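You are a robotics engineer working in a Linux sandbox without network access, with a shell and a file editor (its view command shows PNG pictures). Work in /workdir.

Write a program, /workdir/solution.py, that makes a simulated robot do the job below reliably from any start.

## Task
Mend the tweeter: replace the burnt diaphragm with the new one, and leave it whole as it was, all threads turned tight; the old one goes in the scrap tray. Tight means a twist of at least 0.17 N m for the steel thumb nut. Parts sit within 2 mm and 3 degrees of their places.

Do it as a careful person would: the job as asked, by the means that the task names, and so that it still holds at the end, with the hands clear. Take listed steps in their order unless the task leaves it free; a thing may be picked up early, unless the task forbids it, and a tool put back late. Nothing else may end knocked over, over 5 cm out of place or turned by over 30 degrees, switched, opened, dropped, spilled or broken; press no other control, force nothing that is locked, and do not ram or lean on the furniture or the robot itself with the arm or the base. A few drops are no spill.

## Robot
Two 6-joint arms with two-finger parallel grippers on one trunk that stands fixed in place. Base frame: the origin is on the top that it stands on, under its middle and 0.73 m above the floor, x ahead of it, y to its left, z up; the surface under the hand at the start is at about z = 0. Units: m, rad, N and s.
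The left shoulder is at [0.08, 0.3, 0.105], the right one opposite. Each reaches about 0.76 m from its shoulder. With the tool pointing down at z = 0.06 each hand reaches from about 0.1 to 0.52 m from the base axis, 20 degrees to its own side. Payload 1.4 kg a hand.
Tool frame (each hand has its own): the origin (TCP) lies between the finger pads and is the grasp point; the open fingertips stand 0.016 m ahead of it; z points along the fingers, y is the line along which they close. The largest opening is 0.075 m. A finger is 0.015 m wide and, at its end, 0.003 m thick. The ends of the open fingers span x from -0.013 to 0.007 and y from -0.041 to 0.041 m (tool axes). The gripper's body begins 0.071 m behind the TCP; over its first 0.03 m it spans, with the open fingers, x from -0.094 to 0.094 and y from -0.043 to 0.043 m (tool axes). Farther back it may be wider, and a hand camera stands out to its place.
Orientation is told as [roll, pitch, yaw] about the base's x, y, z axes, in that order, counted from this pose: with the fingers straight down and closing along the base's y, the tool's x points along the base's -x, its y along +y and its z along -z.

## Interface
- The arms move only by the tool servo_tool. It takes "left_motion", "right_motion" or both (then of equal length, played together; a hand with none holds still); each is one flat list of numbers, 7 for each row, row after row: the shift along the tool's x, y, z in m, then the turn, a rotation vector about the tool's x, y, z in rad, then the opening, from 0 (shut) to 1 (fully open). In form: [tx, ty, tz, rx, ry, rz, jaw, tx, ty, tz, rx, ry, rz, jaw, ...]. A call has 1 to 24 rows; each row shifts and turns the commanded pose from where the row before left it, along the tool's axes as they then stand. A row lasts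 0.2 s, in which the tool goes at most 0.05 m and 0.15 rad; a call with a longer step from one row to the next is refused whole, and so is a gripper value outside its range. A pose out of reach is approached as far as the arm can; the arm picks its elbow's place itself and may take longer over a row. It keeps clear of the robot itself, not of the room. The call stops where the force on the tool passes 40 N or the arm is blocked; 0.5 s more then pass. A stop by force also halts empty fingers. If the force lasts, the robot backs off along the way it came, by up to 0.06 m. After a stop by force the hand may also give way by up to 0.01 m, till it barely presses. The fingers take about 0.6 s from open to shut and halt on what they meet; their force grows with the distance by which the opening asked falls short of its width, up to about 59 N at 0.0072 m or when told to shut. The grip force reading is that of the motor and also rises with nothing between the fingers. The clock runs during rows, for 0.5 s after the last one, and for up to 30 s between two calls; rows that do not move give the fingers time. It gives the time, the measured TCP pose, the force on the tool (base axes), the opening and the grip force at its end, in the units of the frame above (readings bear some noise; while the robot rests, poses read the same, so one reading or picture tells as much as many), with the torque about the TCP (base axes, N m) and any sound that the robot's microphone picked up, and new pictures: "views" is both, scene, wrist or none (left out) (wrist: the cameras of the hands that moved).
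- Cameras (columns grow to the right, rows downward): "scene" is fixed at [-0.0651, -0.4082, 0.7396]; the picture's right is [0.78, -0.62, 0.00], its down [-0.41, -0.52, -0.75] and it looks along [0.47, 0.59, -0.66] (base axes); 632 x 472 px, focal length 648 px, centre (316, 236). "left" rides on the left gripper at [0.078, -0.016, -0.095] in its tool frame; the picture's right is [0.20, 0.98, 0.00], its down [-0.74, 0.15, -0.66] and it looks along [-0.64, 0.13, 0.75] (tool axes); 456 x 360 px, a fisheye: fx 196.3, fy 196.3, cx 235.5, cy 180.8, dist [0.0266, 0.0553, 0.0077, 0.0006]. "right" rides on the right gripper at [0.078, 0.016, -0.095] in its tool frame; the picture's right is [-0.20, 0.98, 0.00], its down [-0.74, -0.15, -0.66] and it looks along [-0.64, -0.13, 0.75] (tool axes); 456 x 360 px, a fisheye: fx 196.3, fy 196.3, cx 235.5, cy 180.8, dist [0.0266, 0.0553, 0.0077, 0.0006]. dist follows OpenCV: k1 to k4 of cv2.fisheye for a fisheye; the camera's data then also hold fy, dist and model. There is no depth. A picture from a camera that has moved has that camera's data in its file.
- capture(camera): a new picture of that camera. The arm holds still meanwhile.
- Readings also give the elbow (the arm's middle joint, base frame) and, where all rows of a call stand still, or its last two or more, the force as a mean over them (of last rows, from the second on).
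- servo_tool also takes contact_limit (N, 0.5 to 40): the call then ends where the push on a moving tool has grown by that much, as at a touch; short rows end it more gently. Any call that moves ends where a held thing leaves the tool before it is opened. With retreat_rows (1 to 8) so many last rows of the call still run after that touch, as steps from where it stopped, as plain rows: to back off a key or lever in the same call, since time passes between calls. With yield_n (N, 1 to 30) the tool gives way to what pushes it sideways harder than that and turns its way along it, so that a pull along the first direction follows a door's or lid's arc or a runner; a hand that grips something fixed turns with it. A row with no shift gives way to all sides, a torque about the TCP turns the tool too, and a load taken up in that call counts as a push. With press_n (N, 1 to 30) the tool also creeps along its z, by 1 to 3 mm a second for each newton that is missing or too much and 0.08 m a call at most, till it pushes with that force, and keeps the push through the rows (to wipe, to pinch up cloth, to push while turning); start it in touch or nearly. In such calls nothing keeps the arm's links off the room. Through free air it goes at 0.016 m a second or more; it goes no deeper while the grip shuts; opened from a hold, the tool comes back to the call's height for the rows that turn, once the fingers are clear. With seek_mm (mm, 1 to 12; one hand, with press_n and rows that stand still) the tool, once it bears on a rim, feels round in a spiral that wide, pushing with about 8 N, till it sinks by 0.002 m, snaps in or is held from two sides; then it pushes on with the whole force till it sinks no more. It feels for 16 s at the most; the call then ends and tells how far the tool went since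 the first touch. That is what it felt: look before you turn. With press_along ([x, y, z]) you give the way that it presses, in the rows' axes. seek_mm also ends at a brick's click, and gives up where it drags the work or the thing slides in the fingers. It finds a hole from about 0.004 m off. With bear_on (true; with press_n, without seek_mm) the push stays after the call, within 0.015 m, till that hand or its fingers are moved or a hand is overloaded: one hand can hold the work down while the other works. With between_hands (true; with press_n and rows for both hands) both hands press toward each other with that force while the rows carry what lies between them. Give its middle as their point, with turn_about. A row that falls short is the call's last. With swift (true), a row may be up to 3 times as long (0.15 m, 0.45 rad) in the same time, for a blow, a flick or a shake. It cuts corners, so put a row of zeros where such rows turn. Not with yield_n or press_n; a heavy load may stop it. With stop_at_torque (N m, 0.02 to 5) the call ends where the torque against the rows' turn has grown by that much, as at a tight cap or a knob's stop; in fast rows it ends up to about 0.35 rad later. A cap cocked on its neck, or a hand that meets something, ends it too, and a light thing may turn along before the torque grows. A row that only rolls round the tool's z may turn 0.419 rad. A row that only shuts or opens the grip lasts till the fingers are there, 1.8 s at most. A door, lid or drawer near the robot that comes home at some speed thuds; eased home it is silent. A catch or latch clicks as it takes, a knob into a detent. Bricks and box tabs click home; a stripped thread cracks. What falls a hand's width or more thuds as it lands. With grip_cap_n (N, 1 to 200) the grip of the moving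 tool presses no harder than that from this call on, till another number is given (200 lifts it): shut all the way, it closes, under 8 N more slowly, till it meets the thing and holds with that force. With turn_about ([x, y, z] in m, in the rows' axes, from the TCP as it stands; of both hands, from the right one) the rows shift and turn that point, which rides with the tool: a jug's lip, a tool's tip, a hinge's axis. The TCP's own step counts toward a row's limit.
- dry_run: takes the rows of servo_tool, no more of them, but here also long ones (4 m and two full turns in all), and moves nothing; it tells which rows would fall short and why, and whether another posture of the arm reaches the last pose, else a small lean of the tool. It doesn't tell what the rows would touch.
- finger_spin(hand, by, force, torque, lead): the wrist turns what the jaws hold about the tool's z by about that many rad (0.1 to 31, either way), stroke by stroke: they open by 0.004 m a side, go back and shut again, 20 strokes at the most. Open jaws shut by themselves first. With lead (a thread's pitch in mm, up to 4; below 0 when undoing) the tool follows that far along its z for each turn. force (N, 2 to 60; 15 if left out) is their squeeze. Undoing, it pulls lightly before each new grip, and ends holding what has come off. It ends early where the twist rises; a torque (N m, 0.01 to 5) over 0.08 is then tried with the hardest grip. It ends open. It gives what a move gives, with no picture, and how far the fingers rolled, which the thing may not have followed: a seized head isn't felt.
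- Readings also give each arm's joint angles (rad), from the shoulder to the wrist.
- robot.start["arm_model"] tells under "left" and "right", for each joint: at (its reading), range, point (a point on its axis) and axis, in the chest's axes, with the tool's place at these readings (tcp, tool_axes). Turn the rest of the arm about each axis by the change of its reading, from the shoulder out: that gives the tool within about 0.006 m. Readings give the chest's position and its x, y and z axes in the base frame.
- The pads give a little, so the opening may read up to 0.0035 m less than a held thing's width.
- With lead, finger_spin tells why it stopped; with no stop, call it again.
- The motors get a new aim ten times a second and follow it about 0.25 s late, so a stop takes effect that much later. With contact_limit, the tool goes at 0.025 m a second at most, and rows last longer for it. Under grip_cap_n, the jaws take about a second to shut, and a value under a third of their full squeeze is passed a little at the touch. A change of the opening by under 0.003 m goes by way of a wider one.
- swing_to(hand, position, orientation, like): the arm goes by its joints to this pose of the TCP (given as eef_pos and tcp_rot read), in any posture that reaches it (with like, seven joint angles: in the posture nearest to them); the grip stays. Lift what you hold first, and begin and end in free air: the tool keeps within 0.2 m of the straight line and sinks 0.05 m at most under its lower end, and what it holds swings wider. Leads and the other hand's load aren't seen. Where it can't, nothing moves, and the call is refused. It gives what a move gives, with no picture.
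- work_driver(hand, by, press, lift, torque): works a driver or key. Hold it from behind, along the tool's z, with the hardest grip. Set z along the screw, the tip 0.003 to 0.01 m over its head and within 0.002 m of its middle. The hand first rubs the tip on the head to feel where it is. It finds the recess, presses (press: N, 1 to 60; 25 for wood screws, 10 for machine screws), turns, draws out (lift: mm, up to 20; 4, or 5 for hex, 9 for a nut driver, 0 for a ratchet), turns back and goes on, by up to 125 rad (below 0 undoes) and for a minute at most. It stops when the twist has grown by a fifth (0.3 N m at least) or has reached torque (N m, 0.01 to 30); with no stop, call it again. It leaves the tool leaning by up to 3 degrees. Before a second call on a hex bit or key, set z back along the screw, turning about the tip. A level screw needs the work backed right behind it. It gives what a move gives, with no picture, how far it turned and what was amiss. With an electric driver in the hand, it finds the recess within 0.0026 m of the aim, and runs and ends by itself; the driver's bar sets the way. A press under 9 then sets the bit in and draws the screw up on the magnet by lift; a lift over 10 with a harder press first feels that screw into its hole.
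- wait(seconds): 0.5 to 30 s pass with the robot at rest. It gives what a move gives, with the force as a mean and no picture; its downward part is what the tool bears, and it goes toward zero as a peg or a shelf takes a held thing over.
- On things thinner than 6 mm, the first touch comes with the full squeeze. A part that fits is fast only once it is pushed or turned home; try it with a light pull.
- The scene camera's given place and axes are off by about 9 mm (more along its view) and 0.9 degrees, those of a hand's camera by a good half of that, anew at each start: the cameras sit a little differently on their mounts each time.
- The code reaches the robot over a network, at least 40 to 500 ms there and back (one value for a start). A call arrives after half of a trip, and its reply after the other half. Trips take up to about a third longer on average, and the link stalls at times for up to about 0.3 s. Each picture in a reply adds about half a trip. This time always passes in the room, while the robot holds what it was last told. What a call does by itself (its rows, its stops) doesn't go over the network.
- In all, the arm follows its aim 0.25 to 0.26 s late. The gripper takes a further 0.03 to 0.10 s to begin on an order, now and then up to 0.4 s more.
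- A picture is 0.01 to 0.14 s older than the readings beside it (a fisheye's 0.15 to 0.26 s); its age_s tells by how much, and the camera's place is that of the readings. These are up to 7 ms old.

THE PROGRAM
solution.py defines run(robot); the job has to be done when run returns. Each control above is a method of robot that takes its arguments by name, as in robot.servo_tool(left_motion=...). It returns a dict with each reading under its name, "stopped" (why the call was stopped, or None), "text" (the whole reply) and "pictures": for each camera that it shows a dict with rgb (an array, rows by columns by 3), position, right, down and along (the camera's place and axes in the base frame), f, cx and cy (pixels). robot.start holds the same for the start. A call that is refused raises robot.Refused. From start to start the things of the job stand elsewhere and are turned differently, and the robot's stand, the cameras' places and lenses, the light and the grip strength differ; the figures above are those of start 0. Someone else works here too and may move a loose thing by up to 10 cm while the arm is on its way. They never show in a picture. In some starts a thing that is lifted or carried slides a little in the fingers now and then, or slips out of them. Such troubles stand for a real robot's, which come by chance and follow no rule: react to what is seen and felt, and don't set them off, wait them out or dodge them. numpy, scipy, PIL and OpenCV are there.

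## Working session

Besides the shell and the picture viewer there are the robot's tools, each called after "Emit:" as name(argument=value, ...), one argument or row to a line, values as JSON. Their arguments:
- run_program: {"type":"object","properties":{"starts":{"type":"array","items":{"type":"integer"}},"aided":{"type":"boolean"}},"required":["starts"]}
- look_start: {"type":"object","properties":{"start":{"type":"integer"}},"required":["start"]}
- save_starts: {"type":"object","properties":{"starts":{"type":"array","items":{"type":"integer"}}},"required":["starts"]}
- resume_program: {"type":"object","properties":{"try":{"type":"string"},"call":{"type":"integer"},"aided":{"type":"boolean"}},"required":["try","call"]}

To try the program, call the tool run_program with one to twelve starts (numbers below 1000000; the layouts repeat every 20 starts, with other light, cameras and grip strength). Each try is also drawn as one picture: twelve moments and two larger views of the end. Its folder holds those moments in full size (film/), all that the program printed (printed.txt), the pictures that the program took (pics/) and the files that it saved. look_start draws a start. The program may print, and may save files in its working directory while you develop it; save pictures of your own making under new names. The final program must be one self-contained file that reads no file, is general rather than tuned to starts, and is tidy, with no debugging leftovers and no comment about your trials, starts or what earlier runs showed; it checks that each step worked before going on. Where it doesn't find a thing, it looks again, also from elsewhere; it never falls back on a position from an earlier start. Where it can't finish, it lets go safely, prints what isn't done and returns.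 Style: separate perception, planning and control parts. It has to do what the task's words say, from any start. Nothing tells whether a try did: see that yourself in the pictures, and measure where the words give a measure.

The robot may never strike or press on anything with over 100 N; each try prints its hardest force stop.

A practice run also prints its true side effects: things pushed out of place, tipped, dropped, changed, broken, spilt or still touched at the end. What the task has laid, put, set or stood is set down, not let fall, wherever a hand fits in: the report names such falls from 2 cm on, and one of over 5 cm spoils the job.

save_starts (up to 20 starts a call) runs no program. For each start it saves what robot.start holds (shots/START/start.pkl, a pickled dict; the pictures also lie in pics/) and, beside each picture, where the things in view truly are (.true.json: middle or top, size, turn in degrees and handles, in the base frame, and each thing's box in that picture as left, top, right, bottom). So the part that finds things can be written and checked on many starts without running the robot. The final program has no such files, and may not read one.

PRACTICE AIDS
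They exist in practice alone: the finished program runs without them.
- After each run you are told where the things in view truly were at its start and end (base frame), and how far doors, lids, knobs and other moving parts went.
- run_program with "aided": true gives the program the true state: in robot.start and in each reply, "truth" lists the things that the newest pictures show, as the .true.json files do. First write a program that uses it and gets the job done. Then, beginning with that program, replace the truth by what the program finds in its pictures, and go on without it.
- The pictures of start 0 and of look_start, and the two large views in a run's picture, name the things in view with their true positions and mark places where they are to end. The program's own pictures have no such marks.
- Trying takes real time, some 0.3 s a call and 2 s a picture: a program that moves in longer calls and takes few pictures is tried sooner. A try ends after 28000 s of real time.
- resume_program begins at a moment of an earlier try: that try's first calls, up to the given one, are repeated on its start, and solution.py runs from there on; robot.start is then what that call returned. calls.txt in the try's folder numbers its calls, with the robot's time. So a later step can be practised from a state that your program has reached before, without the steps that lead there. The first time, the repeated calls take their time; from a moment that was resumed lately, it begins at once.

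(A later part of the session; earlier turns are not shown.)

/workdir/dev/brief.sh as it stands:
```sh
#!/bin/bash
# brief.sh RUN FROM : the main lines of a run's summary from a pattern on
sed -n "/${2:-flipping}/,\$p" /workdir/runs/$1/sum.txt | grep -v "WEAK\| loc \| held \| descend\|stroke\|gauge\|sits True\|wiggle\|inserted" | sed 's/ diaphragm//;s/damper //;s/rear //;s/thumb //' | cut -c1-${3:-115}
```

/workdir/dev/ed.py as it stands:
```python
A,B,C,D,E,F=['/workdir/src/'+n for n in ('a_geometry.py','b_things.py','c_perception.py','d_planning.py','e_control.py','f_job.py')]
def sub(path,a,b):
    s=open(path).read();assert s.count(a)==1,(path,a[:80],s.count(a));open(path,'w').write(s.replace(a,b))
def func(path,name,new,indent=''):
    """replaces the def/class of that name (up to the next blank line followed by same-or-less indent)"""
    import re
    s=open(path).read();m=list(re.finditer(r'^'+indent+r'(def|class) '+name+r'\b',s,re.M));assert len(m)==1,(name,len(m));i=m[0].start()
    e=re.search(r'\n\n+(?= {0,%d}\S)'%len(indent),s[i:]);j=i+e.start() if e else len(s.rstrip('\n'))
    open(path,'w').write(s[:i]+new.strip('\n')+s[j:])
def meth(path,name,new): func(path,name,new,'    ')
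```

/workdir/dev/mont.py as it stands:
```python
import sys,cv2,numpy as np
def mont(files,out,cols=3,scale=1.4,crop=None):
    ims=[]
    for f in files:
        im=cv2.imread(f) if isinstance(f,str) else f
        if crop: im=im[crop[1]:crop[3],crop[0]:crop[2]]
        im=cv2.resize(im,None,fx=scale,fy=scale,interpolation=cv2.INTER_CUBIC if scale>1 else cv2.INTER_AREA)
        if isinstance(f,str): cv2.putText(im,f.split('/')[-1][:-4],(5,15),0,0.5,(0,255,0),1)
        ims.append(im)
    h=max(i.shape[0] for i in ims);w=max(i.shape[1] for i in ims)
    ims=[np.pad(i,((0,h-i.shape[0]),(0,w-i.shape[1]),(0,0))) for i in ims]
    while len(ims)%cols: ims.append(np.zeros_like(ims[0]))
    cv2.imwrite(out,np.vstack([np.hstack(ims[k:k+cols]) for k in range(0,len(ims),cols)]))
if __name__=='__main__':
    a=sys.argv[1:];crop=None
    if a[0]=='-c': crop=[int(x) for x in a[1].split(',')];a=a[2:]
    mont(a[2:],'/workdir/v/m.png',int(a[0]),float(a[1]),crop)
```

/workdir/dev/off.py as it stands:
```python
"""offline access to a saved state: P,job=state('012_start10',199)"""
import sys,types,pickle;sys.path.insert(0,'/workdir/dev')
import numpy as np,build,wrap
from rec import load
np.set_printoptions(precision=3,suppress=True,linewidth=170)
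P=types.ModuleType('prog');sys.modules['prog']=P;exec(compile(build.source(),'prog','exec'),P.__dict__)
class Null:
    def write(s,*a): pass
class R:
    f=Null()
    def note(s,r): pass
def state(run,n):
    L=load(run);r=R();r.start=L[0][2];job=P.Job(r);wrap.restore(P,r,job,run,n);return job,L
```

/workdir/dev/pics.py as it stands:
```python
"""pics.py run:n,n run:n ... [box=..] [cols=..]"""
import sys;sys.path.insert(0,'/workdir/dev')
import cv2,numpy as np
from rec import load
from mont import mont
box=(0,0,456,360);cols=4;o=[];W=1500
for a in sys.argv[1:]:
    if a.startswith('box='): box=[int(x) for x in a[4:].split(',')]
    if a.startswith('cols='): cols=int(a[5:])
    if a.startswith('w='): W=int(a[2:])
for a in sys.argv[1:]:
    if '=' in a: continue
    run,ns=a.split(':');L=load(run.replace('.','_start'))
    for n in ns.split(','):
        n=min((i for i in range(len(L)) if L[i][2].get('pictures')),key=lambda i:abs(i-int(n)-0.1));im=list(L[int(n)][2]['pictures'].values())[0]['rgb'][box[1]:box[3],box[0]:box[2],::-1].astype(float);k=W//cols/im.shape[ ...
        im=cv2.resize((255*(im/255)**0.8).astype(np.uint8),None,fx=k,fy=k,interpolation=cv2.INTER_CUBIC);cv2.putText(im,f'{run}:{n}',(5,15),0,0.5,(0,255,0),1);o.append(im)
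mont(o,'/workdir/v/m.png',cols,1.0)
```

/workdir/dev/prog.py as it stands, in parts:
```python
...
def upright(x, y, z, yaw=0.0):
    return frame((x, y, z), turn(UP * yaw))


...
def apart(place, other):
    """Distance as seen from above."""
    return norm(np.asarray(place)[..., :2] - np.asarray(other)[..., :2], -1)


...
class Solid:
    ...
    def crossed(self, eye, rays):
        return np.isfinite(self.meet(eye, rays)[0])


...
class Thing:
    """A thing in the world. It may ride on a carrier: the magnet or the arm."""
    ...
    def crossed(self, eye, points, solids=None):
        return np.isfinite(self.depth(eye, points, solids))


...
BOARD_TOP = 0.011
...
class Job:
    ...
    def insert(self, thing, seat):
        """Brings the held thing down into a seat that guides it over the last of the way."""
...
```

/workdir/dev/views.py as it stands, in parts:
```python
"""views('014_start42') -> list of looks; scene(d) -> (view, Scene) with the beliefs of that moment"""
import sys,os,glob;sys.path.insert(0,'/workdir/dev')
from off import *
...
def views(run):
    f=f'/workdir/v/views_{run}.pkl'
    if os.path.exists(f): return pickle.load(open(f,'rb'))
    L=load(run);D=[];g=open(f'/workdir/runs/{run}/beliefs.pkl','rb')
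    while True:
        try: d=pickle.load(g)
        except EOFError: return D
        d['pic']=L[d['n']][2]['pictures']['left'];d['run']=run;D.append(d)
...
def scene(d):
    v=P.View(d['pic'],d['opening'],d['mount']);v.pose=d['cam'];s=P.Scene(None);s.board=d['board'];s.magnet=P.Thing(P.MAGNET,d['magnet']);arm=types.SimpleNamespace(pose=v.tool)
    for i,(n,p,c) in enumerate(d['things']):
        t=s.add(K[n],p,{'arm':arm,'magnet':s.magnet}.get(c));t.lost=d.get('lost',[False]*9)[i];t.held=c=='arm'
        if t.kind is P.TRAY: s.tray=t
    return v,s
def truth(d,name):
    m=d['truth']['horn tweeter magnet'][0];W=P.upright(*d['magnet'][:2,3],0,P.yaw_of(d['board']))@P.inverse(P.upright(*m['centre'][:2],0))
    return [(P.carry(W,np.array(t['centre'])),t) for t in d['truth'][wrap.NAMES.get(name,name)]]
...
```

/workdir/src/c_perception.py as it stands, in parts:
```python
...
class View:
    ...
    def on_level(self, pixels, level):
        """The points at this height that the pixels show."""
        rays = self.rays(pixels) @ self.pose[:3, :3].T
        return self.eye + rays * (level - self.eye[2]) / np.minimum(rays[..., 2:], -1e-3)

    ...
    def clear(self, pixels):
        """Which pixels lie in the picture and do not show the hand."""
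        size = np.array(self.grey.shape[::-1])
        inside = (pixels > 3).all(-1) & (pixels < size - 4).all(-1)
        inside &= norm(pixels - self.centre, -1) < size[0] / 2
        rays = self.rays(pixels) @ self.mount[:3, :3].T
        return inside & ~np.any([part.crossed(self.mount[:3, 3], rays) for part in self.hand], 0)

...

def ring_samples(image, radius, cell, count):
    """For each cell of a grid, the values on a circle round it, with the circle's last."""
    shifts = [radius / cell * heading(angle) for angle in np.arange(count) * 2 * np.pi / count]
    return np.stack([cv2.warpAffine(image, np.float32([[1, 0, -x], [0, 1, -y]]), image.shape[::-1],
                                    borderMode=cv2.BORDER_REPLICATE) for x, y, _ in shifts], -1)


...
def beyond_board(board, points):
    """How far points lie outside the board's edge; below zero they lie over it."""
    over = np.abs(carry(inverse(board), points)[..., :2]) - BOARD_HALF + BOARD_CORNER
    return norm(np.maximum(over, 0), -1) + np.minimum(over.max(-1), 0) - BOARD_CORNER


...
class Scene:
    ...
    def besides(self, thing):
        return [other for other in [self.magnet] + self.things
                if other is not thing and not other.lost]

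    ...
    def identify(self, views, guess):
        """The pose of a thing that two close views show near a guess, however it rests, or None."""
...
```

Emit:
run_program(
  starts=[130,131,132,133,134,135,136,137,138,139],
  aided=true,
)

```text
start 130: the program ran to its end; ended at 574 s after 346 calls; force stops 0; side effects: none; picture: runs/026_start130/film.png
truly, at the start (base frame, m): new diaphragm middle [0.432, 0.174, 0.02], turned 45.0 degrees; rear cover middle [0.367, 0.065, 0.069], turned -90.0 degrees; steel thumb nut middle [0.41, 0.065, 0.089], turned -90.0 degrees; steel thumb nut middle [0.346, 0.102, 0.089], turned -90.0 degrees; steel thumb nut middle [0.346, 0.028, 0.089], turned -90.0 degrees; scrap tray top [0.36, -0.068, 0.015], turned -173.0 degrees; horn tweeter magnet middle [0.367, 0.065, 0.049], turned -90.0 degrees; scrap tray middle [0.36, -0.068, 0.023], turned -173.0 degrees; repair board middle [0.357, 0.065, 0.006], turned -90.0 degrees; tweeter leaflet middle [0.638, 0.132, 0.133], turned -91.0 degrees; flight case left latch middle [0.488, -0.617, -0.015], turned to 0.0 degrees (shut 0.0, open 70.0); cable reeler crank middle [0.306, 0.68, 0.312], turned to 0.0 degrees (shut 0.0, open 360.0)
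truly, at the end (base frame, m): rear cover middle [0.367, 0.064, 0.069], turned -90.0 degrees; steel thumb nut middle [0.246, 0.079, 0.024], turned -121.0 degrees; steel thumb nut middle [0.297, 0.191, 0.023], turned -114.0 degrees; steel thumb nut middle [0.255, 0.019, 0.024], turned -82.0 degrees; burnt diaphragm middle [0.36, -0.07, 0.024], turned -159.0 degrees; scrap tray top [0.36, -0.068, 0.015], turned -173.0 degrees; horn tweeter magnet middle [0.367, 0.065, 0.049], turned -90.0 degrees; repair board middle [0.357, 0.065, 0.006], turned -90.0 degrees; scrap tray middle [0.36, -0.068, 0.023], turned -173.0 degrees; tweeter leaflet middle [0.638, 0.132, 0.133], turned -91.0 degrees; flight case left latch middle [0.488, -0.617, -0.015], turned to 0.0 degrees (shut 0.0, open 70.0)
truly, parts that move: flight case left latch turns from 0 (shut) to 70 (open) degrees: 0 at the start, 0 to 0 on the way, 0 at the end; cable reeler crank turns from 0 (shut) to 360 (open) degrees: 0 at the start, 0 to 0 on the way, 0 at the end
rear cover: it slipped from the fingers
damper cap: it slipped from the fingers
rear cover: it slipped from the fingers
rear cover: it has slid in the fingers

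start 131: the program ran to its end; ended at 604 s after 348 calls; force stops 0; side effects: none; picture: runs/026_start131/film.png
truly, at the start (base frame, m): new diaphragm middle [0.359, 0.278, 0.02], turned 99.0 degrees; rear cover middle [0.367, 0.065, 0.069], turned -90.0 degrees; steel thumb nut middle [0.41, 0.065, 0.089], turned -90.0 degrees; steel thumb nut middle [0.346, 0.102, 0.089], turned -90.0 degrees; steel thumb nut middle [0.346, 0.028, 0.089], turned -90.0 degrees; scrap tray top [0.372, -0.068, 0.015], turned 2.0 degrees; horn tweeter magnet middle [0.367, 0.065, 0.049], turned -90.0 degrees; scrap tray middle [0.372, -0.068, 0.023], turned 2.0 degrees; repair board middle [0.357, 0.065, 0.006], turned -90.0 degrees; tweeter leaflet middle [0.641, 0.075, 0.133], turned -90.0 degrees; flight case left latch middle [0.488, -0.617, -0.015], turned to 0.0 degrees (shut 0.0, open 70.0)
truly, at the end (base frame, m): rear cover middle [0.367, 0.065, 0.069], turned -90.0 degrees; steel thumb nut middle [0.424, 0.169, 0.024], turned -61.0 degrees; steel thumb nut middle [0.306, 0.17, 0.024], turned -152.0 degrees; steel thumb nut middle [0.257, 0.021, 0.024], turned -25.0 degrees; burnt diaphragm middle [0.37, -0.07, 0.024], turned 165.0 degrees; scrap tray top [0.372, -0.068, 0.015], turned 2.0 degrees; horn tweeter magnet middle [0.367, 0.065, 0.049], turned -90.0 degrees; repair board middle [0.357, 0.065, 0.006], turned -90.0 degrees; scrap tray middle [0.372, -0.068, 0.023], turned 2.0 degrees; tweeter leaflet middle [0.641, 0.075, 0.133], turned -90.0 degrees; flight case left latch middle [0.488, -0.617, -0.015], turned to 0.0 degrees (shut 0.0, open 70.0)
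truly, parts that move: flight case left latch turns from 0 (shut) to 70 (open) degrees: 0 at the start, 0 to 0 on the way, 0 at the end; cable reeler crank turns from 0 (shut) to 360 (open) degrees: 0 at the start, 0 to 0 on the way, 0 at the end
rear cover: it slipped from the fingers
rear cover: it slipped from the fingers
new diaphragm: it slipped from the fingers
new diaphragm: it slipped from the fingers
rear cover: it slipped from the fingers

start 132: the program ran to its end; ended at 956 s after 516 calls; force stops 0; side effects: none; picture: runs/026_start132/film.png
truly, at the start (base frame, m): new diaphragm middle [0.45, 0.185, 0.02], turned -172.0 degrees; rear cover middle [0.367, 0.065, 0.069], turned -90.0 degrees; steel thumb nut middle [0.41, 0.065, 0.089], turned -90.0 degrees; steel thumb nut middle [0.346, 0.102, 0.089], turned -90.0 degrees; steel thumb nut middle [0.346, 0.028, 0.089], turned -90.0 degrees; scrap tray top [0.387, -0.145, 0.015], turned -90.0 degrees; scrap tray middle [0.387, -0.145, 0.023], turned -90.0 degrees; horn tweeter magnet middle [0.367, 0.065, 0.049], turned -90.0 degrees; repair board middle [0.357, 0.065, 0.006], turned -90.0 degrees; tweeter leaflet middle [0.646, 0.04, 0.133], turned -91.0 degrees; flight case left latch middle [0.488, -0.617, -0.015], turned to 0.0 degrees (shut 0.0, open 70.0)
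truly, at the end (base frame, m): rear cover middle [0.367, 0.065, 0.069], turned -90.0 degrees; steel thumb nut middle [0.257, 0.018, 0.024], turned -148.0 degrees; steel thumb nut middle [0.265, 0.131, 0.024], turned -137.0 degrees; steel thumb nut middle [0.297, -0.032, 0.024], turned -61.0 degrees; burnt diaphragm middle [0.391, -0.146, 0.024], turned -90.0 degrees; scrap tray top [0.387, -0.145, 0.015], turned -90.0 degrees; horn tweeter magnet middle [0.367, 0.065, 0.049], turned -90.0 degrees; repair board middle [0.357, 0.065, 0.006], turned -90.0 degrees; scrap tray middle [0.387, -0.145, 0.023], turned -90.0 degrees; tweeter leaflet middle [0.646, 0.04, 0.133], turned -91.0 degrees; flight case left latch middle [0.488, -0.617, -0.015], turned to 0.0 degrees (shut 0.0, open 70.0)
truly, parts that move: flight case left latch turns from 0 (shut) to 70 (open) degrees: 0 at the start, 0 to 0 on the way, 0 at the end; cable reeler crank turns from 0 (shut) to 360 (open) degrees: 0 at the start, 0 to 0 on the way, 0 at the end
rear cover: it slipped from the fingers
damper cap: it slipped from the fingers
damper cap: the fingers did not meet it
rear cover: the arm was stopped on its way
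rear cover: it slipped from the fingers

start 133: the program ran to its end; ended at 778 s after 393 calls; force stops 0; side effects: none; picture: runs/026_start133/film.png
truly, at the start (base frame, m): new diaphragm middle [0.406, 0.217, 0.02], turned -97.0 degrees; rear cover middle [0.367, 0.065, 0.069], turned -90.0 degrees; steel thumb nut middle [0.41, 0.065, 0.089], turned -90.0 degrees; steel thumb nut middle [0.346, 0.102, 0.089], turned -90.0 degrees; steel thumb nut middle [0.346, 0.028, 0.089], turned -90.0 degrees; scrap tray top [0.387, -0.145, 0.015], turned -90.0 degrees; scrap tray middle [0.387, -0.145, 0.023], turned -90.0 degrees; horn tweeter magnet middle [0.367, 0.065, 0.049], turned -90.0 degrees; repair board middle [0.357, 0.065, 0.006], turned -90.0 degrees; tweeter leaflet middle [0.649, 0.06, 0.133], turned -93.0 degrees; flight case left latch middle [0.488, -0.617, -0.015], turned to 0.0 degrees (shut 0.0, open 70.0); cable reeler crank middle [0.306, 0.68, 0.312], turned to 0.0 degrees (shut 0.0, open 360.0)
truly, at the end (base frame, m): rear cover middle [0.367, 0.065, 0.069], turned -90.0 degrees; steel thumb nut middle [0.317, 0.178, 0.024], turned -133.0 degrees; steel thumb nut middle [0.257, 0.019, 0.024], turned 165.0 degrees; steel thumb nut middle [0.265, 0.131, 0.024], turned -18.0 degrees; burnt diaphragm middle [0.389, -0.148, 0.024], turned -120.0 degrees; scrap tray top [0.387, -0.145, 0.015], turned -90.0 degrees; horn tweeter magnet middle [0.367, 0.065, 0.049], turned -90.0 degrees; repair board middle [0.357, 0.065, 0.006], turned -90.0 degrees; scrap tray middle [0.387, -0.145, 0.023], turned -90.0 degrees; tweeter leaflet middle [0.649, 0.06, 0.133], turned -93.0 degrees; flight case left latch middle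 [0.488, -0.617, -0.015], turned to 0.0 degrees (shut 0.0, open 70.0); column kit board middle [0.197, 0.047, -0.263], turned -90.0 degrees
truly, parts that move: flight case left latch turns from 0 (shut) to 70 (open) degrees: 0 at the start, 0 to 0 on the way, 0 at the end; cable reeler crank turns from 0 (shut) to 360 (open) degrees: 0 at the start, 0 to 0 on the way, 0 at the end
rear cover: it slipped from the fingers
new diaphragm: the new diaphragm is not where it was
new diaphragm: it slipped from the fingers
rear cover: it slipped from the fingers

start 134: the program ran to its end; ended at 724 s after 394 calls; force stops 0; side effects: none; picture: runs/026_start134/film.png
truly, at the start (base frame, m): new diaphragm middle [0.448, 0.276, 0.02], turned -44.0 degrees; rear cover middle [0.367, 0.065, 0.069], turned -90.0 degrees; steel thumb nut middle [0.41, 0.065, 0.089], turned -90.0 degrees; steel thumb nut middle [0.346, 0.102, 0.089], turned -90.0 degrees; steel thumb nut middle [0.346, 0.028, 0.089], turned -90.0 degrees; scrap tray top [0.387, -0.145, 0.015], turned -90.0 degrees; scrap tray middle [0.387, -0.145, 0.023], turned -90.0 degrees; horn tweeter magnet middle [0.367, 0.065, 0.049], turned -90.0 degrees; repair board middle [0.357, 0.065, 0.006], turned -90.0 degrees; tweeter leaflet middle [0.653, 0.097, 0.133], turned -85.0 degrees; flight case left latch middle [0.488, -0.617, -0.015], turned to 0.0 degrees (shut 0.0, open 70.0)
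truly, at the end (base frame, m): new diaphragm middle [0.367, 0.065, 0.056], turned -34.0 degrees; yellow damper cap middle [0.413, 0.112, 0.038], turned -78.0 degrees; rear cover middle [0.327, 0.196, 0.033], turned -103.0 degrees; steel thumb nut middle [0.257, 0.019, 0.024], turned -129.0 degrees; steel thumb nut middle [0.267, 0.129, 0.024], turned -149.0 degrees; steel thumb nut middle [0.296, -0.032, 0.024], turned -56.0 degrees; burnt diaphragm middle [0.385, -0.147, 0.024], turned -105.0 degrees; scrap tray top [0.387, -0.145, 0.015], turned -90.0 degrees; horn tweeter magnet middle [0.367, 0.065, 0.049], turned -90.0 degrees; repair board middle [0.357, 0.065, 0.006], turned -90.0 degrees; scrap tray middle [0.387, -0.145, 0.023], turned -90.0 degrees; flight case left latch middle [0.488, -0.617, -0.015], turned to 0.0 degrees (shut 0.0, open 70.0); tweeter leaflet middle [0.653, 0.097, 0.133], turned -85.0 degrees
truly, parts that move: flight case left latch turns from 0 (shut) to 70 (open) degrees: 0 at the start, 0 to 0 on the way, 0 at the end; cable reeler crank turns from 0 (shut) to 360 (open) degrees: 0 at the start, 0 to 0 on the way, 0 at the end
rear cover: it slipped from the fingers
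damper cap: it slipped from the fingers
damper cap: the damper cap is not in sight
damper cap: the damper cap is not in sight
damper cap: the damper cap is not in sight
damper cap: the damper cap is not in sight
damper cap: the damper cap is not in sight
damper cap: the damper cap is not in sight
damper cap: the damper cap is not in sight
Given up: the damper cap is not in sight. Not done: the new diaphragm is not in its place; the damper cap is not in its place; the rear cover is not in its place; the thumb nut is not screwed on tight; the thumb nut is not screwed on tight; the thumb nut is not screwed on tight.

start 135: the program ran to its end; ended at 587 s after 341 calls; force stops 0; side effects: none; picture: runs/026_start135/film.png
truly, at the start (base frame, m): new diaphragm middle [0.451, 0.207, 0.02], turned 40.0 degrees; rear cover middle [0.367, 0.065, 0.069], turned -90.0 degrees; steel thumb nut middle [0.41, 0.065, 0.089], turned -90.0 degrees; steel thumb nut middle [0.346, 0.102, 0.089], turned -90.0 degrees; steel thumb nut middle [0.346, 0.028, 0.089], turned -90.0 degrees; scrap tray top [0.387, -0.145, 0.015], turned -90.0 degrees; scrap tray middle [0.387, -0.145, 0.023], turned -90.0 degrees; horn tweeter magnet middle [0.367, 0.065, 0.049], turned -90.0 degrees; repair board middle [0.357, 0.065, 0.006], turned -90.0 degrees; tweeter leaflet middle [0.649, 0.035, 0.133], turned -88.0 degrees; flight case left latch middle [0.488, -0.617, -0.015], turned to 0.0 degrees (shut 0.0, open 70.0); cable reeler crank middle [0.306, 0.68, 0.312], turned to 0.0 degrees (shut 0.0, open 360.0)
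truly, at the end (base frame, m): rear cover middle [0.368, 0.065, 0.069], turned 150.0 degrees; steel thumb nut middle [0.258, 0.018, 0.024], turned -128.0 degrees; steel thumb nut middle [0.267, 0.129, 0.024], turned -95.0 degrees; steel thumb nut middle [0.295, -0.031, 0.024], turned 172.0 degrees; burnt diaphragm middle [0.391, -0.149, 0.024], turned -120.0 degrees; scrap tray top [0.387, -0.145, 0.015], turned -90.0 degrees; horn tweeter magnet middle [0.367, 0.065, 0.049], turned -90.0 degrees; repair board middle [0.357, 0.065, 0.006], turned -90.0 degrees; scrap tray middle [0.387, -0.145, 0.023], turned -90.0 degrees; tweeter leaflet middle [0.649, 0.035, 0.133], turned -88.0 degrees; flight case left latch middle [0.488, -0.617, -0.015], turned to 0.0 degrees (shut 0.0, open 70.0)
truly, parts that move: flight case left latch turns from 0 (shut) to 70 (open) degrees: 0 at the start, 0 to 0 on the way, 0 at the end; cable reeler crank turns from 0 (shut) to 360 (open) degrees: 0 at the start, 0 to 0 on the way, 0 at the end
rear cover: it slipped from the fingers
new diaphragm: it slipped from the fingers
rear cover: it slipped from the fingers

start 136: the program ran to its end; ended at 612 s after 326 calls; force stops 0; side effects: none; picture: runs/026_start136/film.png
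truly, at the start (base frame, m): new diaphragm middle [0.313, 0.242, 0.02], turned 100.0 degrees; rear cover middle [0.367, 0.065, 0.069], turned -90.0 degrees; steel thumb nut middle [0.41, 0.065, 0.089], turned -90.0 degrees; steel thumb nut middle [0.346, 0.102, 0.089], turned -90.0 degrees; steel thumb nut middle [0.346, 0.028, 0.089], turned -90.0 degrees; scrap tray top [0.387, -0.145, 0.015], turned -90.0 degrees; scrap tray middle [0.387, -0.145, 0.023], turned -90.0 degrees; horn tweeter magnet middle [0.367, 0.065, 0.049], turned -90.0 degrees; repair board middle [0.357, 0.065, 0.006], turned -90.0 degrees; flight case left latch middle [0.488, -0.617, -0.015], turned to 0.0 degrees (shut 0.0, open 70.0); tweeter leaflet middle [0.651, 0.005, 0.133], turned -93.0 degrees
truly, at the end (base frame, m): rear cover middle [0.367, 0.064, 0.069], turned -90.0 degrees; steel thumb nut middle [0.424, 0.168, 0.024], turned -115.0 degrees; steel thumb nut middle [0.256, 0.02, 0.024], turned -125.0 degrees; steel thumb nut middle [0.296, -0.03, 0.024], turned -62.0 degrees; burnt diaphragm middle [0.384, -0.145, 0.024], turned -121.0 degrees; scrap tray top [0.387, -0.145, 0.015], turned -90.0 degrees; horn tweeter magnet middle [0.367, 0.065, 0.049], turned -90.0 degrees; repair board middle [0.357, 0.065, 0.006], turned -90.0 degrees; scrap tray middle [0.387, -0.145, 0.023], turned -90.0 degrees; tweeter leaflet middle [0.651, 0.005, 0.133], turned -93.0 degrees; flight case left latch middle [0.488, -0.617, -0.015], turned to 0.0 degrees (shut 0.0, open 70.0)
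truly, parts that move: flight case left latch turns from 0 (shut) to 70 (open) degrees: 0 at the start, 0 to 0 on the way, 0 at the end
rear cover: it slipped from the fingers
damper cap: it slipped from the fingers
rear cover: it slipped from the fingers

start 137: the program ran to its end; ended at 598 s after 349 calls; force stops 0; side effects: none; picture: runs/026_start137/film.png
truly, at the start (base frame, m): new diaphragm middle [0.264, 0.211, 0.02], turned -96.0 degrees; rear cover middle [0.367, 0.065, 0.069], turned -90.0 degrees; steel thumb nut middle [0.41, 0.065, 0.089], turned -90.0 degrees; steel thumb nut middle [0.346, 0.102, 0.089], turned -90.0 degrees; steel thumb nut middle [0.346, 0.028, 0.089], turned -90.0 degrees; scrap tray top [0.387, -0.145, 0.015], turned -90.0 degrees; scrap tray middle [0.387, -0.145, 0.023], turned -90.0 degrees; horn tweeter magnet middle [0.367, 0.065, 0.049], turned -90.0 degrees; repair board middle [0.357, 0.065, 0.006], turned -90.0 degrees; tweeter leaflet middle [0.639, 0.062, 0.133], turned -91.0 degrees; flight case left latch middle [0.488, -0.617, -0.015], turned to 0.0 degrees (shut 0.0, open 70.0); cable reeler crank middle [0.306, 0.68, 0.312], turned to 0.0 degrees (shut 0.0, open 360.0)
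truly, at the end (base frame, m): rear cover middle [0.367, 0.065, 0.069], turned -90.0 degrees; steel thumb nut middle [0.248, 0.078, 0.024], turned -120.0 degrees; steel thumb nut middle [0.423, 0.166, 0.024], turned -10.0 degrees; steel thumb nut middle [0.257, 0.018, 0.024], turned -48.0 degrees; burnt diaphragm middle [0.386, -0.146, 0.024], turned -120.0 degrees; scrap tray top [0.387, -0.145, 0.015], turned -90.0 degrees; horn tweeter magnet middle [0.367, 0.065, 0.049], turned -90.0 degrees; repair board middle [0.357, 0.065, 0.006], turned -90.0 degrees; scrap tray middle [0.387, -0.145, 0.023], turned -90.0 degrees; tweeter leaflet middle [0.639, 0.062, 0.133], turned -91.0 degrees; flight case left latch middle [0.488, -0.617, -0.015], turned to 0.0 degrees (shut 0.0, open 70.0)
truly, parts that move: flight case left latch turns from 0 (shut) to 70 (open) degrees: 0 at the start, 0 to 0 on the way, 0 at the end; cable reeler crank turns from 0 (shut) to 360 (open) degrees: 0 at the start, 0 to 0 on the way, 0 at the end
thumb nut: it slipped from the fingers
rear cover: it slipped from the fingers
new diaphragm: it slipped from the fingers
rear cover: it slipped from the fingers
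rear cover: it has slid in the fingers

start 138: the program ran to its end; ended at 1359 s after 692 calls; force stops 1, the hardest at 40 N; side effects: none; picture: runs/026_start138/film.png
truly, at the start (base frame, m): new diaphragm middle [0.248, 0.304, 0.02], turned -129.0 degrees; rear cover middle [0.317, 0.065, 0.069], turned -90.0 degrees; steel thumb nut middle [0.36, 0.065, 0.089], turned -90.0 degrees; steel thumb nut middle [0.296, 0.102, 0.089], turned -90.0 degrees; steel thumb nut middle [0.296, 0.028, 0.089], turned -90.0 degrees; scrap tray top [0.337, -0.145, 0.015], turned -90.0 degrees; scrap tray middle [0.337, -0.145, 0.023], turned -90.0 degrees; horn tweeter magnet middle [0.317, 0.065, 0.049], turned -90.0 degrees; repair board middle [0.307, 0.065, 0.006], turned -90.0 degrees; tweeter leaflet middle [0.596, 0.036, 0.133], turned -91.0 degrees; flight case left latch middle [0.438, -0.617, -0.015], turned to 0.0 degrees (shut 0.0, open 70.0)
truly, at the end (base frame, m): rear cover middle [0.318, 0.064, 0.069], turned -90.0 degrees; steel thumb nut middle [0.427, 0.109, 0.024], turned -44.0 degrees; steel thumb nut middle [0.247, -0.032, 0.024], turned -89.0 degrees; steel thumb nut middle [0.208, 0.019, 0.024], turned -71.0 degrees; burnt diaphragm middle [0.336, -0.147, 0.024], turned -120.0 degrees; scrap tray top [0.338, -0.145, 0.015], turned -90.0 degrees; horn tweeter magnet middle [0.318, 0.065, 0.049], turned -90.0 degrees; repair board middle [0.308, 0.065, 0.006], turned -90.0 degrees; scrap tray middle [0.338, -0.145, 0.023], turned -90.0 degrees; tweeter leaflet middle [0.596, 0.036, 0.133], turned -91.0 degrees; flight case left latch middle [0.438, -0.617, -0.015], turned to 0.0 degrees (shut 0.0, open 70.0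)
truly, parts that move: flight case left latch turns from 0 (shut) to 70 (open) degrees: 0 at the start, 0 to 0 on the way, 0 at the end; cable reeler crank turns from 0 (shut) to 360 (open) degrees: 0 at the start, 0 to 0 on the way, 0 at the end
rear cover: it slipped from the fingers
damper cap: it slipped from the fingers
damper cap: the fingers did not meet it
damper cap: the fingers did not meet it
damper cap: the fingers did not meet it
damper cap: the fingers did not meet it
damper cap: the fingers did not meet it
damper cap: the fingers did not meet it
damper cap: the fingers did not meet it
damper cap: the fingers did not meet it
rear cover: the rear cover is not where it was
rear cover: it slipped from the fingers

start 139: the program ran to its end; ended at 576 s after 334 calls; force stops 0; side effects: none; picture: runs/026_start139/film.png
truly, at the start (base frame, m): new diaphragm middle [0.428, 0.21, 0.02], turned 93.0 degrees; rear cover middle [0.367, 0.065, 0.069], turned -90.0 degrees; steel thumb nut middle [0.41, 0.065, 0.089], turned -90.0 degrees; steel thumb nut middle [0.346, 0.102, 0.089], turned -90.0 degrees; steel thumb nut middle [0.346, 0.028, 0.089], turned -90.0 degrees; scrap tray top [0.387, -0.145, 0.015], turned -90.0 degrees; scrap tray middle [0.387, -0.145, 0.023], turned -90.0 degrees; horn tweeter magnet middle [0.367, 0.065, 0.049], turned -90.0 degrees; repair board middle [0.357, 0.065, 0.006], turned -90.0 degrees; tweeter leaflet middle [0.639, 0.048, 0.133], turned -90.0 degrees; flight case left latch middle [0.488, -0.617, -0.015], turned to 0.0 degrees (shut 0.0, open 70.0); cable reeler crank middle [0.306, 0.68, 0.312], turned to 0.0 degrees (shut 0.0, open 360.0)
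truly, at the end (base frame, m): rear cover middle [0.367, 0.065, 0.069], turned -90.0 degrees; steel thumb nut middle [0.309, 0.186, 0.023], turned -108.0 degrees; steel thumb nut middle [0.255, 0.022, 0.024], turned -167.0 degrees; steel thumb nut middle [0.265, 0.131, 0.024], turned -17.0 degrees; burnt diaphragm middle [0.383, -0.145, 0.024], turned -120.0 degrees; scrap tray top [0.387, -0.145, 0.015], turned -90.0 degrees; horn tweeter magnet middle [0.367, 0.065, 0.049], turned -90.0 degrees; repair board middle [0.357, 0.065, 0.006], turned -90.0 degrees; scrap tray middle [0.387, -0.145, 0.023], turned -90.0 degrees; tweeter leaflet middle [0.639, 0.048, 0.133], turned -90.0 degrees; flight case left latch middle [0.488, -0.617, -0.015], turned to 0.0 degrees (shut 0.0, open 70.0)
truly, parts that move: flight case left latch turns from 0 (shut) to 70 (open) degrees: 0 at the start, 0 to 0 on the way, 0 at the end; cable reeler crank turns from 0 (shut) to 360 (open) degrees: 0 at the start, 0 to 0 on the way, 0 at the end
rear cover: it slipped from the fingers
new diaphragm: it slipped from the fingers
rear cover: it slipped from the fingers
```

```bash
cd /workdir; cp bak/solution_024.py solution.py; grep -h DROP runs/026_start*/sum.txt | sed 's/ diaphragm//;s/damper //;s/rear //' | cut -c1-70; echo; dev/brief.sh 026_start134 "DROP damper" 110 | head -30
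```

```text
@130 DROP cover from d131 z104 to -42 123 z33 tilt 0
@212 DROP cap from d165 z94 to 32 192 z17 tilt 0
@268 DROP cover from d66 z121 to -26 60 z64 tilt 41
@128 DROP cover from d203 z78 to -67 174 z42 tilt 10
@206 DROP new from d54 z112 to -1 77 z37 tilt 46
@313 DROP cover from d98 z111 to -38 118 z33 tilt 0
@126 DROP cover from d56 z114 to -65 141 z33 tilt 180
@207 DROP cap from d27 z114 to 15 107 z17 tilt 180
@430 DROP cover from d24 z116 to 71 130 z33 tilt 180
@124 DROP cover from d228 z73 to -85 181 z33 tilt 0
@186 DROP new from d45 z119 to 54 109 z20 tilt 180
@331 DROP cover from d102 z116 to -55 115 z45 tilt 14
@133 DROP cover from d164 z92 to -40 131 z33 tilt 0
@238 DROP cap from d46 z113 to 46 47 z38 tilt 57
@143 DROP cover from d109 z111 to -26 61 z64 tilt 43
@218 DROP new from d95 z111 to 62 106 z20 tilt 0
@288 DROP cover from d2 z112 to -15 58 z65 tilt 44
@137 DROP cover from d57 z111 to -23 51 z68 tilt 51
@242 DROP cap from d145 z101 to -106 -126 z17 tilt 0
@291 DROP cover from d146 z106 to 6 169 z33 tilt 0
@148 DROP cover from d182 z77 to 24 170 z33 tilt 0
@204 DROP new from d103 z112 to -75 107 z20 tilt 0
@274 DROP cover from d74 z116 to 21 101 z51 tilt 21
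@127 DROP cover from d108 z114 to 5 50 z65 tilt 45
@225 DROP cap from d23 z117 to -90 2 z17 tilt 180
@641 DROP cover from d84 z119 to 35 100 z51 tilt 20
@129 DROP cover from d110 z110 to -47 74 z68 tilt 28
@205 DROP new from d52 z118 to 37 68 z37 tilt 46
@297 DROP cover from d138 z105 to -69 145 z33 tilt 0

@238 DROP cap from d46 z113 to 46 47 z38 tilt 57
!! #238 cap: it slipped from the fingers 
!! #260 cap: the damper cap is not in sight 
!! #282 cap: the damper cap is not in sight 
!! #304 cap: the damper cap is not in sight 
!! #326 cap: the damper cap is not in sight 
!! #348 cap: the damper cap is not in sight 
!! #370 cap: the damper cap is not in sight 
!! #392 cap: the damper cap is not in sight 
!! #393 Given up: the cap is not in sight. Not done: the new is not in its place; the damper cap is not in its
END #394 t724 cpu65
```

```bash
cd /workdir; dev/brief.sh 026_start138 "DROP damper" 125 | head -60; echo; dev/brief.sh 026_start132 "DROP damper" 125 | head -40
```

```text
@225 DROP cap from d23 z117 to -90 2 z17 tilt 180
!! #225 cap: it slipped from the fingers 
#231 ident cap guess 223 60 11 0.98 axis -0.00 -0.00 -1.00 e[-0.2 -0.0 -0.2] z11 TILT180
== #231 t518 put_aside cap at 224 61 23
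#242 taken o0.0559 g32.7 yaw0.61 lean0.50 e[0.1 0.6 -0.2] z21 TILT180
#247 press 0.4 -0.6 -1.7 e[0.4 0.3 -0.5] z11 TILT180
#255 ident cap guess 201 155 24 1.00 axis -0.00 -0.00 -1.00 e[-0.1 0.3 -0.2] z11 TILT180
== #255 t565 put_in new at 314 67 47
== #257 t570 put_aside cap at 201 155 23
!! #269 cap: the fingers did not meet it 
#275 ident cap guess 201 155 22 1.00 axis -0.00 -0.00 -1.00 e[-0.6 -0.6 -0.2] z11 TILT180
== #275 t600 put_in new at 314 67 47
== #277 t606 put_aside cap at 210 154 23
!! #289 cap: the fingers did not meet it 
#295 ident cap guess 210 154 22 1.00 axis -0.00 -0.00 -1.00 e[-0.8 -0.4 -0.2] z11 TILT180
== #295 t636 put_in new at 314 67 47
== #297 t641 put_aside cap at 216 149 23
!! #309 cap: the fingers did not meet it 
#315 ident cap guess 216 149 22 1.00 axis -0.00 -0.00 -1.00 e[-0.5 -0.3 -0.3] z11 TILT180
== #315 t671 put_in new at 314 67 47
== #317 t676 put_aside cap at 222 145 22
#329 taken o0.0547 g21.1 yaw-0.69 lean0.19 e[0.1 -0.1 -0.9] z23 TILT179
#333 press 0.4 0.0 -1.7 e[-0.3 -0.5 -1.0] z11 TILT178
#341 ident cap guess 201 156 24 1.00 axis -0.00 -0.00 -1.00 e[-0.7 -0.1 -0.2] z11 TILT180
== #341 t720 put_aside cap at 201 156 23
!! #354 cap: the fingers did not meet it 
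#360 ident cap guess 201 156 22 1.00 axis -0.00 -0.00 -1.00 e[-1.0 0.1 -0.2] z11 TILT180
== #360 t754 put_in new at 314 67 47
== #362 t760 put_aside cap at 206 152 23
#376 taken o0.0541 g16.6 yaw-2.26 lean-0.79 e[-0.4 -0.5 0.3] z11 TILT179
#380 press 0.2 -0.6 -1.2 e[-0.6 0.9 -1.3] z1 TILT87
#388 ident cap guess 187 119 38 0.78 axis 0.00 0.00 -1.00 e[-0.6 0.0 -0.3] z11 TILT180
== #388 t808 put_aside cap at 167 81 22
#400 taken o0.0553 g26.8 yaw-2.00 lean-0.70 e[0.0 -0.7 -1.1] z21 TILT179
#404 press 1.3 -0.7 -1.5 e[-0.3 1.8 -2.0] z3 TILT89
#412 ident cap guess 188 119 38 0.94 axis 0.00 0.00 -1.00 e[-0.7 -0.7 -0.3] z11 TILT180
== #412 t856 put_aside cap at 175 78 22
#423 taken o0.0558 g32.8 yaw-1.22 lean0.19 e[-0.0 -0.6 -0.7] z21 TILT180
#427 press 0.4 -0.2 -0.9 e[0.6 -0.5 -0.9] z11 TILT180
#435 ident cap guess 201 156 23 1.00 axis -0.00 -0.00 -1.00 e[-0.7 -0.6 -0.2] z11 TILT180
== #435 t899 put_aside cap at 200 156 23
!! #448 cap: the fingers did not meet it 
#454 ident cap guess 200 155 22 1.00 axis -0.00 -0.00 -1.00 e[-1.0 -0.2 -0.2] z11 TILT180
== #454 t933 put_in new at 314 67 47
== #456 t939 put_aside cap at 206 153 23
!! #468 cap: the fingers did not meet it 
#474 ident cap guess 206 152 22 1.00 axis -0.00 -0.00 -1.00 e[0.1 -0.7 -0.2] z11 TILT180
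== #474 t969 put_in new at 314 67 47
== #476 t974 put_aside cap at 211 151 23
#487 taken o0.0554 g27.1 yaw-0.69 lean0.19 e[0.4 -0.3 -0.5] z22 TILT179
#491 press 0.0 -0.4 -1.1 e[1.3 -0.8 -1.0] z11 TILT178
#499 ident cap guess 201 155 24 0.99 axis -0.00 -0.00 -1.00 e[0.6 -0.3 -0.2] z11 TILT180
== #499 t1017 put_aside cap at 200 156 23
#512 STOP stopped in row 1 (left hand): the force on the tool passed its limit at 40 N (the readings are from after the stop)
!! #512 cap: the fingers did not meet it 
#518 ident cap guess 200 156 22 1.00 axis -0.00 0.00 -1.00 e[0.4 -0.1 -0.2] z11 TILT180
== #518 t1051 put_in new at 314 67 47
== #520 t1056 put_aside cap at 206 155 23
!! #532 cap: the fingers did not meet it 
#538 ident cap guess 206 154 22 1.00 axis -0.00 -0.00 -1.00 e[0.3 -0.5 -0.1] z11 TILT180

@207 DROP cap from d27 z114 to 15 107 z17 tilt 180
!! #207 cap: it slipped from the fingers 
#213 ident cap guess 386 179 11 0.95 axis 0.00 -0.00 -1.00 e[-0.1 -0.5 -0.0] z11 TILT180
== #213 t444 put_aside cap at 384 178 23
#224 taken o0.0548 g22.3 yaw0.27 lean-0.11 e[-0.5 -0.2 0.4] z18 TILT179
#228 press 0.6 0.2 0.8 e[-0.7 4.3 0.8] z11 TILT180
#236 ident cap guess 442 312 23 1.00 axis -0.01 -0.03 -1.00 e[-1.0 1.3 2.3] z11 TILT180
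== #236 t483 put_in new at 371 71 47
== #238 t488 put_aside cap at 442 309 25
!! #250 cap: the fingers did not meet it 
#256 ident cap guess 442 307 25 1.00 axis 0.00 0.00 -1.00 e[-0.4 1.6 0.1] z11 TILT180
== #256 t514 put_in new at 371 71 47
== #258 t520 put_aside cap at 443 309 23
#272 taken o0.0538 g21.0 yaw-1.57 lean-0.78 e[0.4 0.6 1.7] z11 TILT180
#277 press 0.1 0.2 -0.6 e[-1.0 1.6 -0.8] z1 TILT89
#285 ident cap guess 439 216 38 0.98 axis 0.72 -0.69 -0.01 e[0.2 0.9 0.9] z3 TILT91
== #285 t563 put_aside cap at 442 216 41
#297 taken o0.0548 g26.8 yaw-0.79 lean0.19 e[-0.6 2.3 1.9] z10 TILT91
#301 press -0.0 -0.4 1.7 e[-1.3 2.9 1.6] z2 TILT85
#309 ident cap guess 397 294 38 0.96 axis 0.91 -0.42 -0.00 e[-1.0 0.9 1.6] z2 TILT90
== #309 t600 put_aside cap at 398 288 42
#321 taken o0.0549 g27.3 yaw-0.48 lean-0.10 e[-0.6 2.4 2.1] z11 TILT90
#325 press 0.4 0.3 -0.8 e[-2.7 3.5 -1.1] z5 TILT35
#333 ident cap guess 419 291 11 1.00 axis -0.00 -0.00 1.00 e[-0.1 0.9 0.3] z11
== #333 t638 put_in cap at 417 291 12
#344 taken o0.0557 g33.6 yaw0.01 lean0.10 e[-0.2 0.3 0.6] z20
== #358 t668 put_aside cover at 303 212 54
#359 STOP out of reach
!! #359 cover: the arm was stopped on its way 
#365 ident cover guess 303 212 54 1.00 axis -0.00 -0.00 -1.00 e[-0.7 0.5 -0.7] z11 TILT180 dy-12.3
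== #365 t683 put_in cap at 371 71 59
== #367 t690 put_aside cover at 303 212 54
#378 taken o0.0024 g56.5 yaw-0.51 lean0.08 e[0.2 1.0 0.3] z17 TILT179 dy-12.2
#382 press -0.3 -0.4 -0.2 e[-0.7 2.6 -0.2] z10 TILT179 dy-12.4
#390 ident cover guess 419 304 55 0.86 axis -0.00 0.00 -1.00 e[-0.2 0.8 -0.2] z11 TILT180 dy49.2
== #390 t727 put_aside cover at 420 302 55
#403 taken o0.0291 g56.1 yaw-1.10 lean-0.12 e[-6.4 -0.3 -2.4] z-5 TILT156 dy2.4
#408 press 7.6 -1.6 1.9 e[-0.8 -2.7 3.3] z0 TILT31 dy56.4
#417 ident cover guess 439 227 11 0.99 axis 0.00 0.00 1.00 e[1.0 0.6 0.2] z11 dy0.3
== #417 t785 put_in cover at 438 227 11
```

```bash
cd /workdir; sed -n '/== #257/,/== #277/p' runs/026_start138/sum.txt | cut -c1-130; awk '/^#?25[7-9]|^#?26[0-9]/{p=1} /^#?270/{p=0} p' runs/026_start138/log.txt | cut -c1-170 | head -40; python3 dev/pics.py 026.134:239,241,243,245 026.138:259,261,265,270 cols=4
```

```text
== #257 t570 put_aside damper cap at 201 155 23
#259 loc cap 1.00 d[-0.2 -0.2] e[-0.2 -0.0 -0.3] z11 TILT180 axis -0.00 -0.00 -1.00
#261 loc cap 1.00 d[0.1 -0.1] e[-0.1 -0.1 -0.4] z11 TILT180 axis -0.00 -0.00 -1.00
#265 loc cap 1.00 d[-0.0 -0.1] e[-0.1 -0.2 -0.5] z11 TILT180 axis -0.00 -0.00 -1.00
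!! #269 damper cap: the fingers did not meet it 
#275 ident damper cap guess 201 155 22 1.00 axis -0.00 -0.00 -1.00 e[-0.6 -0.6 -0.2] z11 TILT180
== #275 t600 put_in new diaphragm at 314 67 47
#277 loc diaph 0.94 d[-0.7 -1.0] e[-0.8 -1.0 -0.1] z47
#277 sits True e[-0.0 0.0 0.0] z47
== #277 t606 put_aside damper cap at 210 154 23
#258 servo  t575.0 w7 o0.0669 g0.1 F[-0.2, 1.2, 1.3] T[0.04, 0.02, 0.03]  
     at 195.0 152.0 51.3 yaw -2.26 lag 2.2 -1.0 1.6 
     look #259 b62/62 t67/95
   > #259 loc cap 1.00 d[-0.2 -0.2] e[-0.2 -0.0 -0.3] z11 TILT180 axis -0.00 -0.00 -1.00
#260 servo  t577.1 w3 o0.0669 g0.1 F[-0.4, -0.2, 0.6] T[0.03, 0.01, 0.04]  
     at 196.8 150.8 41.4 yaw -2.26 lag 2.4 -1.0 1.4 
     look #261 b48/48 t57/88
   > #261 loc cap 1.00 d[0.1 -0.1] e[-0.1 -0.1 -0.4] z11 TILT180 axis -0.00 -0.00 -1.00
#262 servo  t579.1 w4 o0.0669 g0.1 F[-0.3, 1.0, 0.9] T[-0.4, 0.18, -0.1]  
     at 196.6 150.3 35.9 yaw -2.27 lag 2.8 -0.6 1.5 
#263 servo  t580.4 w5 o0.0669 g0.1 F[-0.8, -1.1, 2.0] T[-0.25, 0.14, 0.0]  
     at 196.5 150.4 36.0 yaw -2.27 lag 3.2 -0.4 1.2 
#264 servo  t581.7 w5 o0.0668 g0.1 F[-1.4, -0.7, 5.4] T[-0.65, 0.41, -0.15]  
     at 196.6 150.3 35.6 yaw -2.27 lag 3.6 -0.0 -3.6 
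     look #265 b45/45 t57/86
   > #265 loc cap 1.00 d[-0.0 -0.1] e[-0.1 -0.2 -0.5] z11 TILT180 axis -0.00 -0.00 -1.00
#266 servo  t583.6 w5 o0.0664 g0.1 F[-2.3, -0.3, 9.3] T[-1.02, 0.59, -0.26]  
     at 196.9 150.3 36.0 yaw -2.27 lag 3.8 0.3 -9.0 
#267 servo  t584.9 w5 o0.0664 g0.0 F[-4.8, 1.0, 14.6] T[-1.66, 0.85, -0.57]  
     at 197.2 150.4 35.8 yaw -2.27 lag 3.7 0.5 -14.2 
#268 servo  t586.1 w4 o0.0665 g0.1 F[-7.3, 0.3, 19.3] T[-2.02, 1.03, -0.66]  
     at 197.3 149.7 35.0 yaw -2.27 lag 3.5 1.3 -18.6 
#269 servo  t587.6 w6 o0.051 g0.1 F[-3.3, -0.6, 15.6] T[-1.62, 0.88, -0.29]  
     at 201.7 146.5 34.8 yaw -2.27 lag -0.9 4.6 -18.4 
   > !! #269 damper cap: the fingers did not meet it 
```

View /workdir/v/m.png

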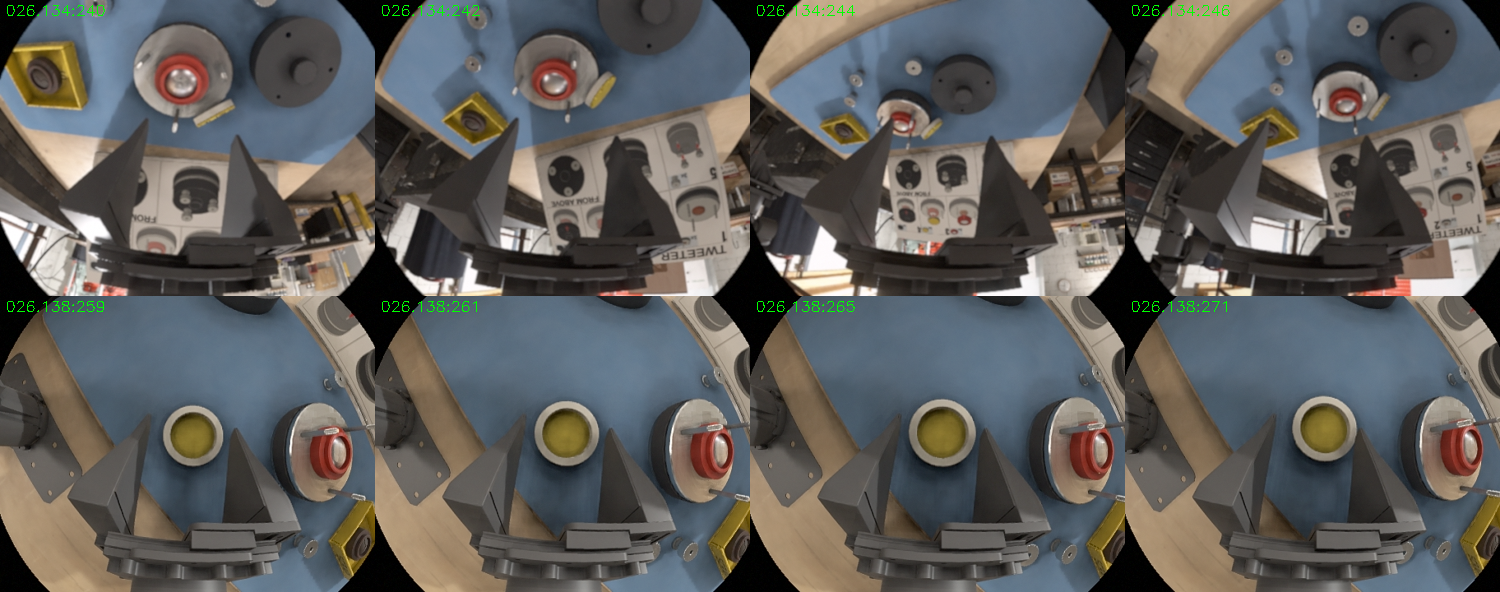

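```bash
cd /workdir; cat > /tmp/e.py <<'E'
import sys; sys.path.insert(0,'/workdir/dev')
from ed import *
# small patches
sub(C,'''def ring_samples(''','''def colour_specks(view, kind, others):
    """Middles of patches of a bright colour, however small, that no known thing accounts for."""
    labels, count = ndimage.label(view.cues[kind.colour][1] > 0.6)
    specks = []
    for label in np.flatnonzero(np.bincount(labels.ravel())[1:] > 25) + 1:
        pixels = np.argwhere(labels == label)[:, ::-1].astype(float)
        place = view.on_level(pixels.mean(0), BOARD_TOP + kind.radius)
        alike = [other for other in others if other.kind.colour == kind.colour]
        if view.clear(pixels).mean() > 0.5 and not any(
                other.crossed(view.eye, view.on_level(pixels, 0.0)).mean() > 0.3 for other in alike):
            specks.append(place)
    return specks


def ring_samples(''')
E
python3 /tmp/e.py; cd dev; cat > t_tmp.py <<'E'
from views import *
V=[d for d in views('026_start134') if 238<d['n']<262]
for d in V:
    v,s=scene(d);t=s.things[1];tc=truth(d,'damper cap')[0][0]
    sp=[p for p in P.colour_specks(v,P.CAP,s.besides(t))]
    print(d['n'],[(round(1000*P.beyond_board(s.board,p)),round(1000*P.apart(p,tc))) for p in sp])
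(v0,_),(v1,s)=scene(V[0]),scene(V[1]);t=s.things[1]
print(truth(V[0],'damper cap'))
for v in (v0,v1):
  for p in P.colour_specks(v,P.CAP,s.besides(t)):
    if P.beyond_board(s.board,p)<0:
        g=P.Thing(P.CAP,P.upright(*p[:2],0.025));r=s.identify([v0,v1],g)
        print(p,None if r is None else (r[:3,2],P.Thing(P.CAP,r).middle-tc))
E
python3 t_tmp.py
```

```text
240 [(588, 910), (577, 889)]
242 [(-104, 4)]
244 [(1591, 1777)]
246 []
248 [(-103, 4), (365, 541), (971, 1298), (966, 1292)]
250 [(2861, 2968), (185207, 185344)]
252 [(-104, 4)]
254 [(1588, 1774)]
256 []
258 [(-103, 4), (359, 536), (937, 1265), (962, 1288)]
260 [(2923, 3030), (184104, 184241)]
[(array([0.404, 0.12 , 0.038]), {'name': 'yellow damper cap', 'centre': [0.413, 0.112, 0.038], 'size': [0.055, 0.055, 0.012], 'yaw': -78.0, 'tilt': 57, 'foot_top_z': [0.002, 0.074]})]
[0.406 0.122 0.039] (array([-0.556, -0.607, -0.568]), array([-0.002, -0.   ,  0.004]))
```

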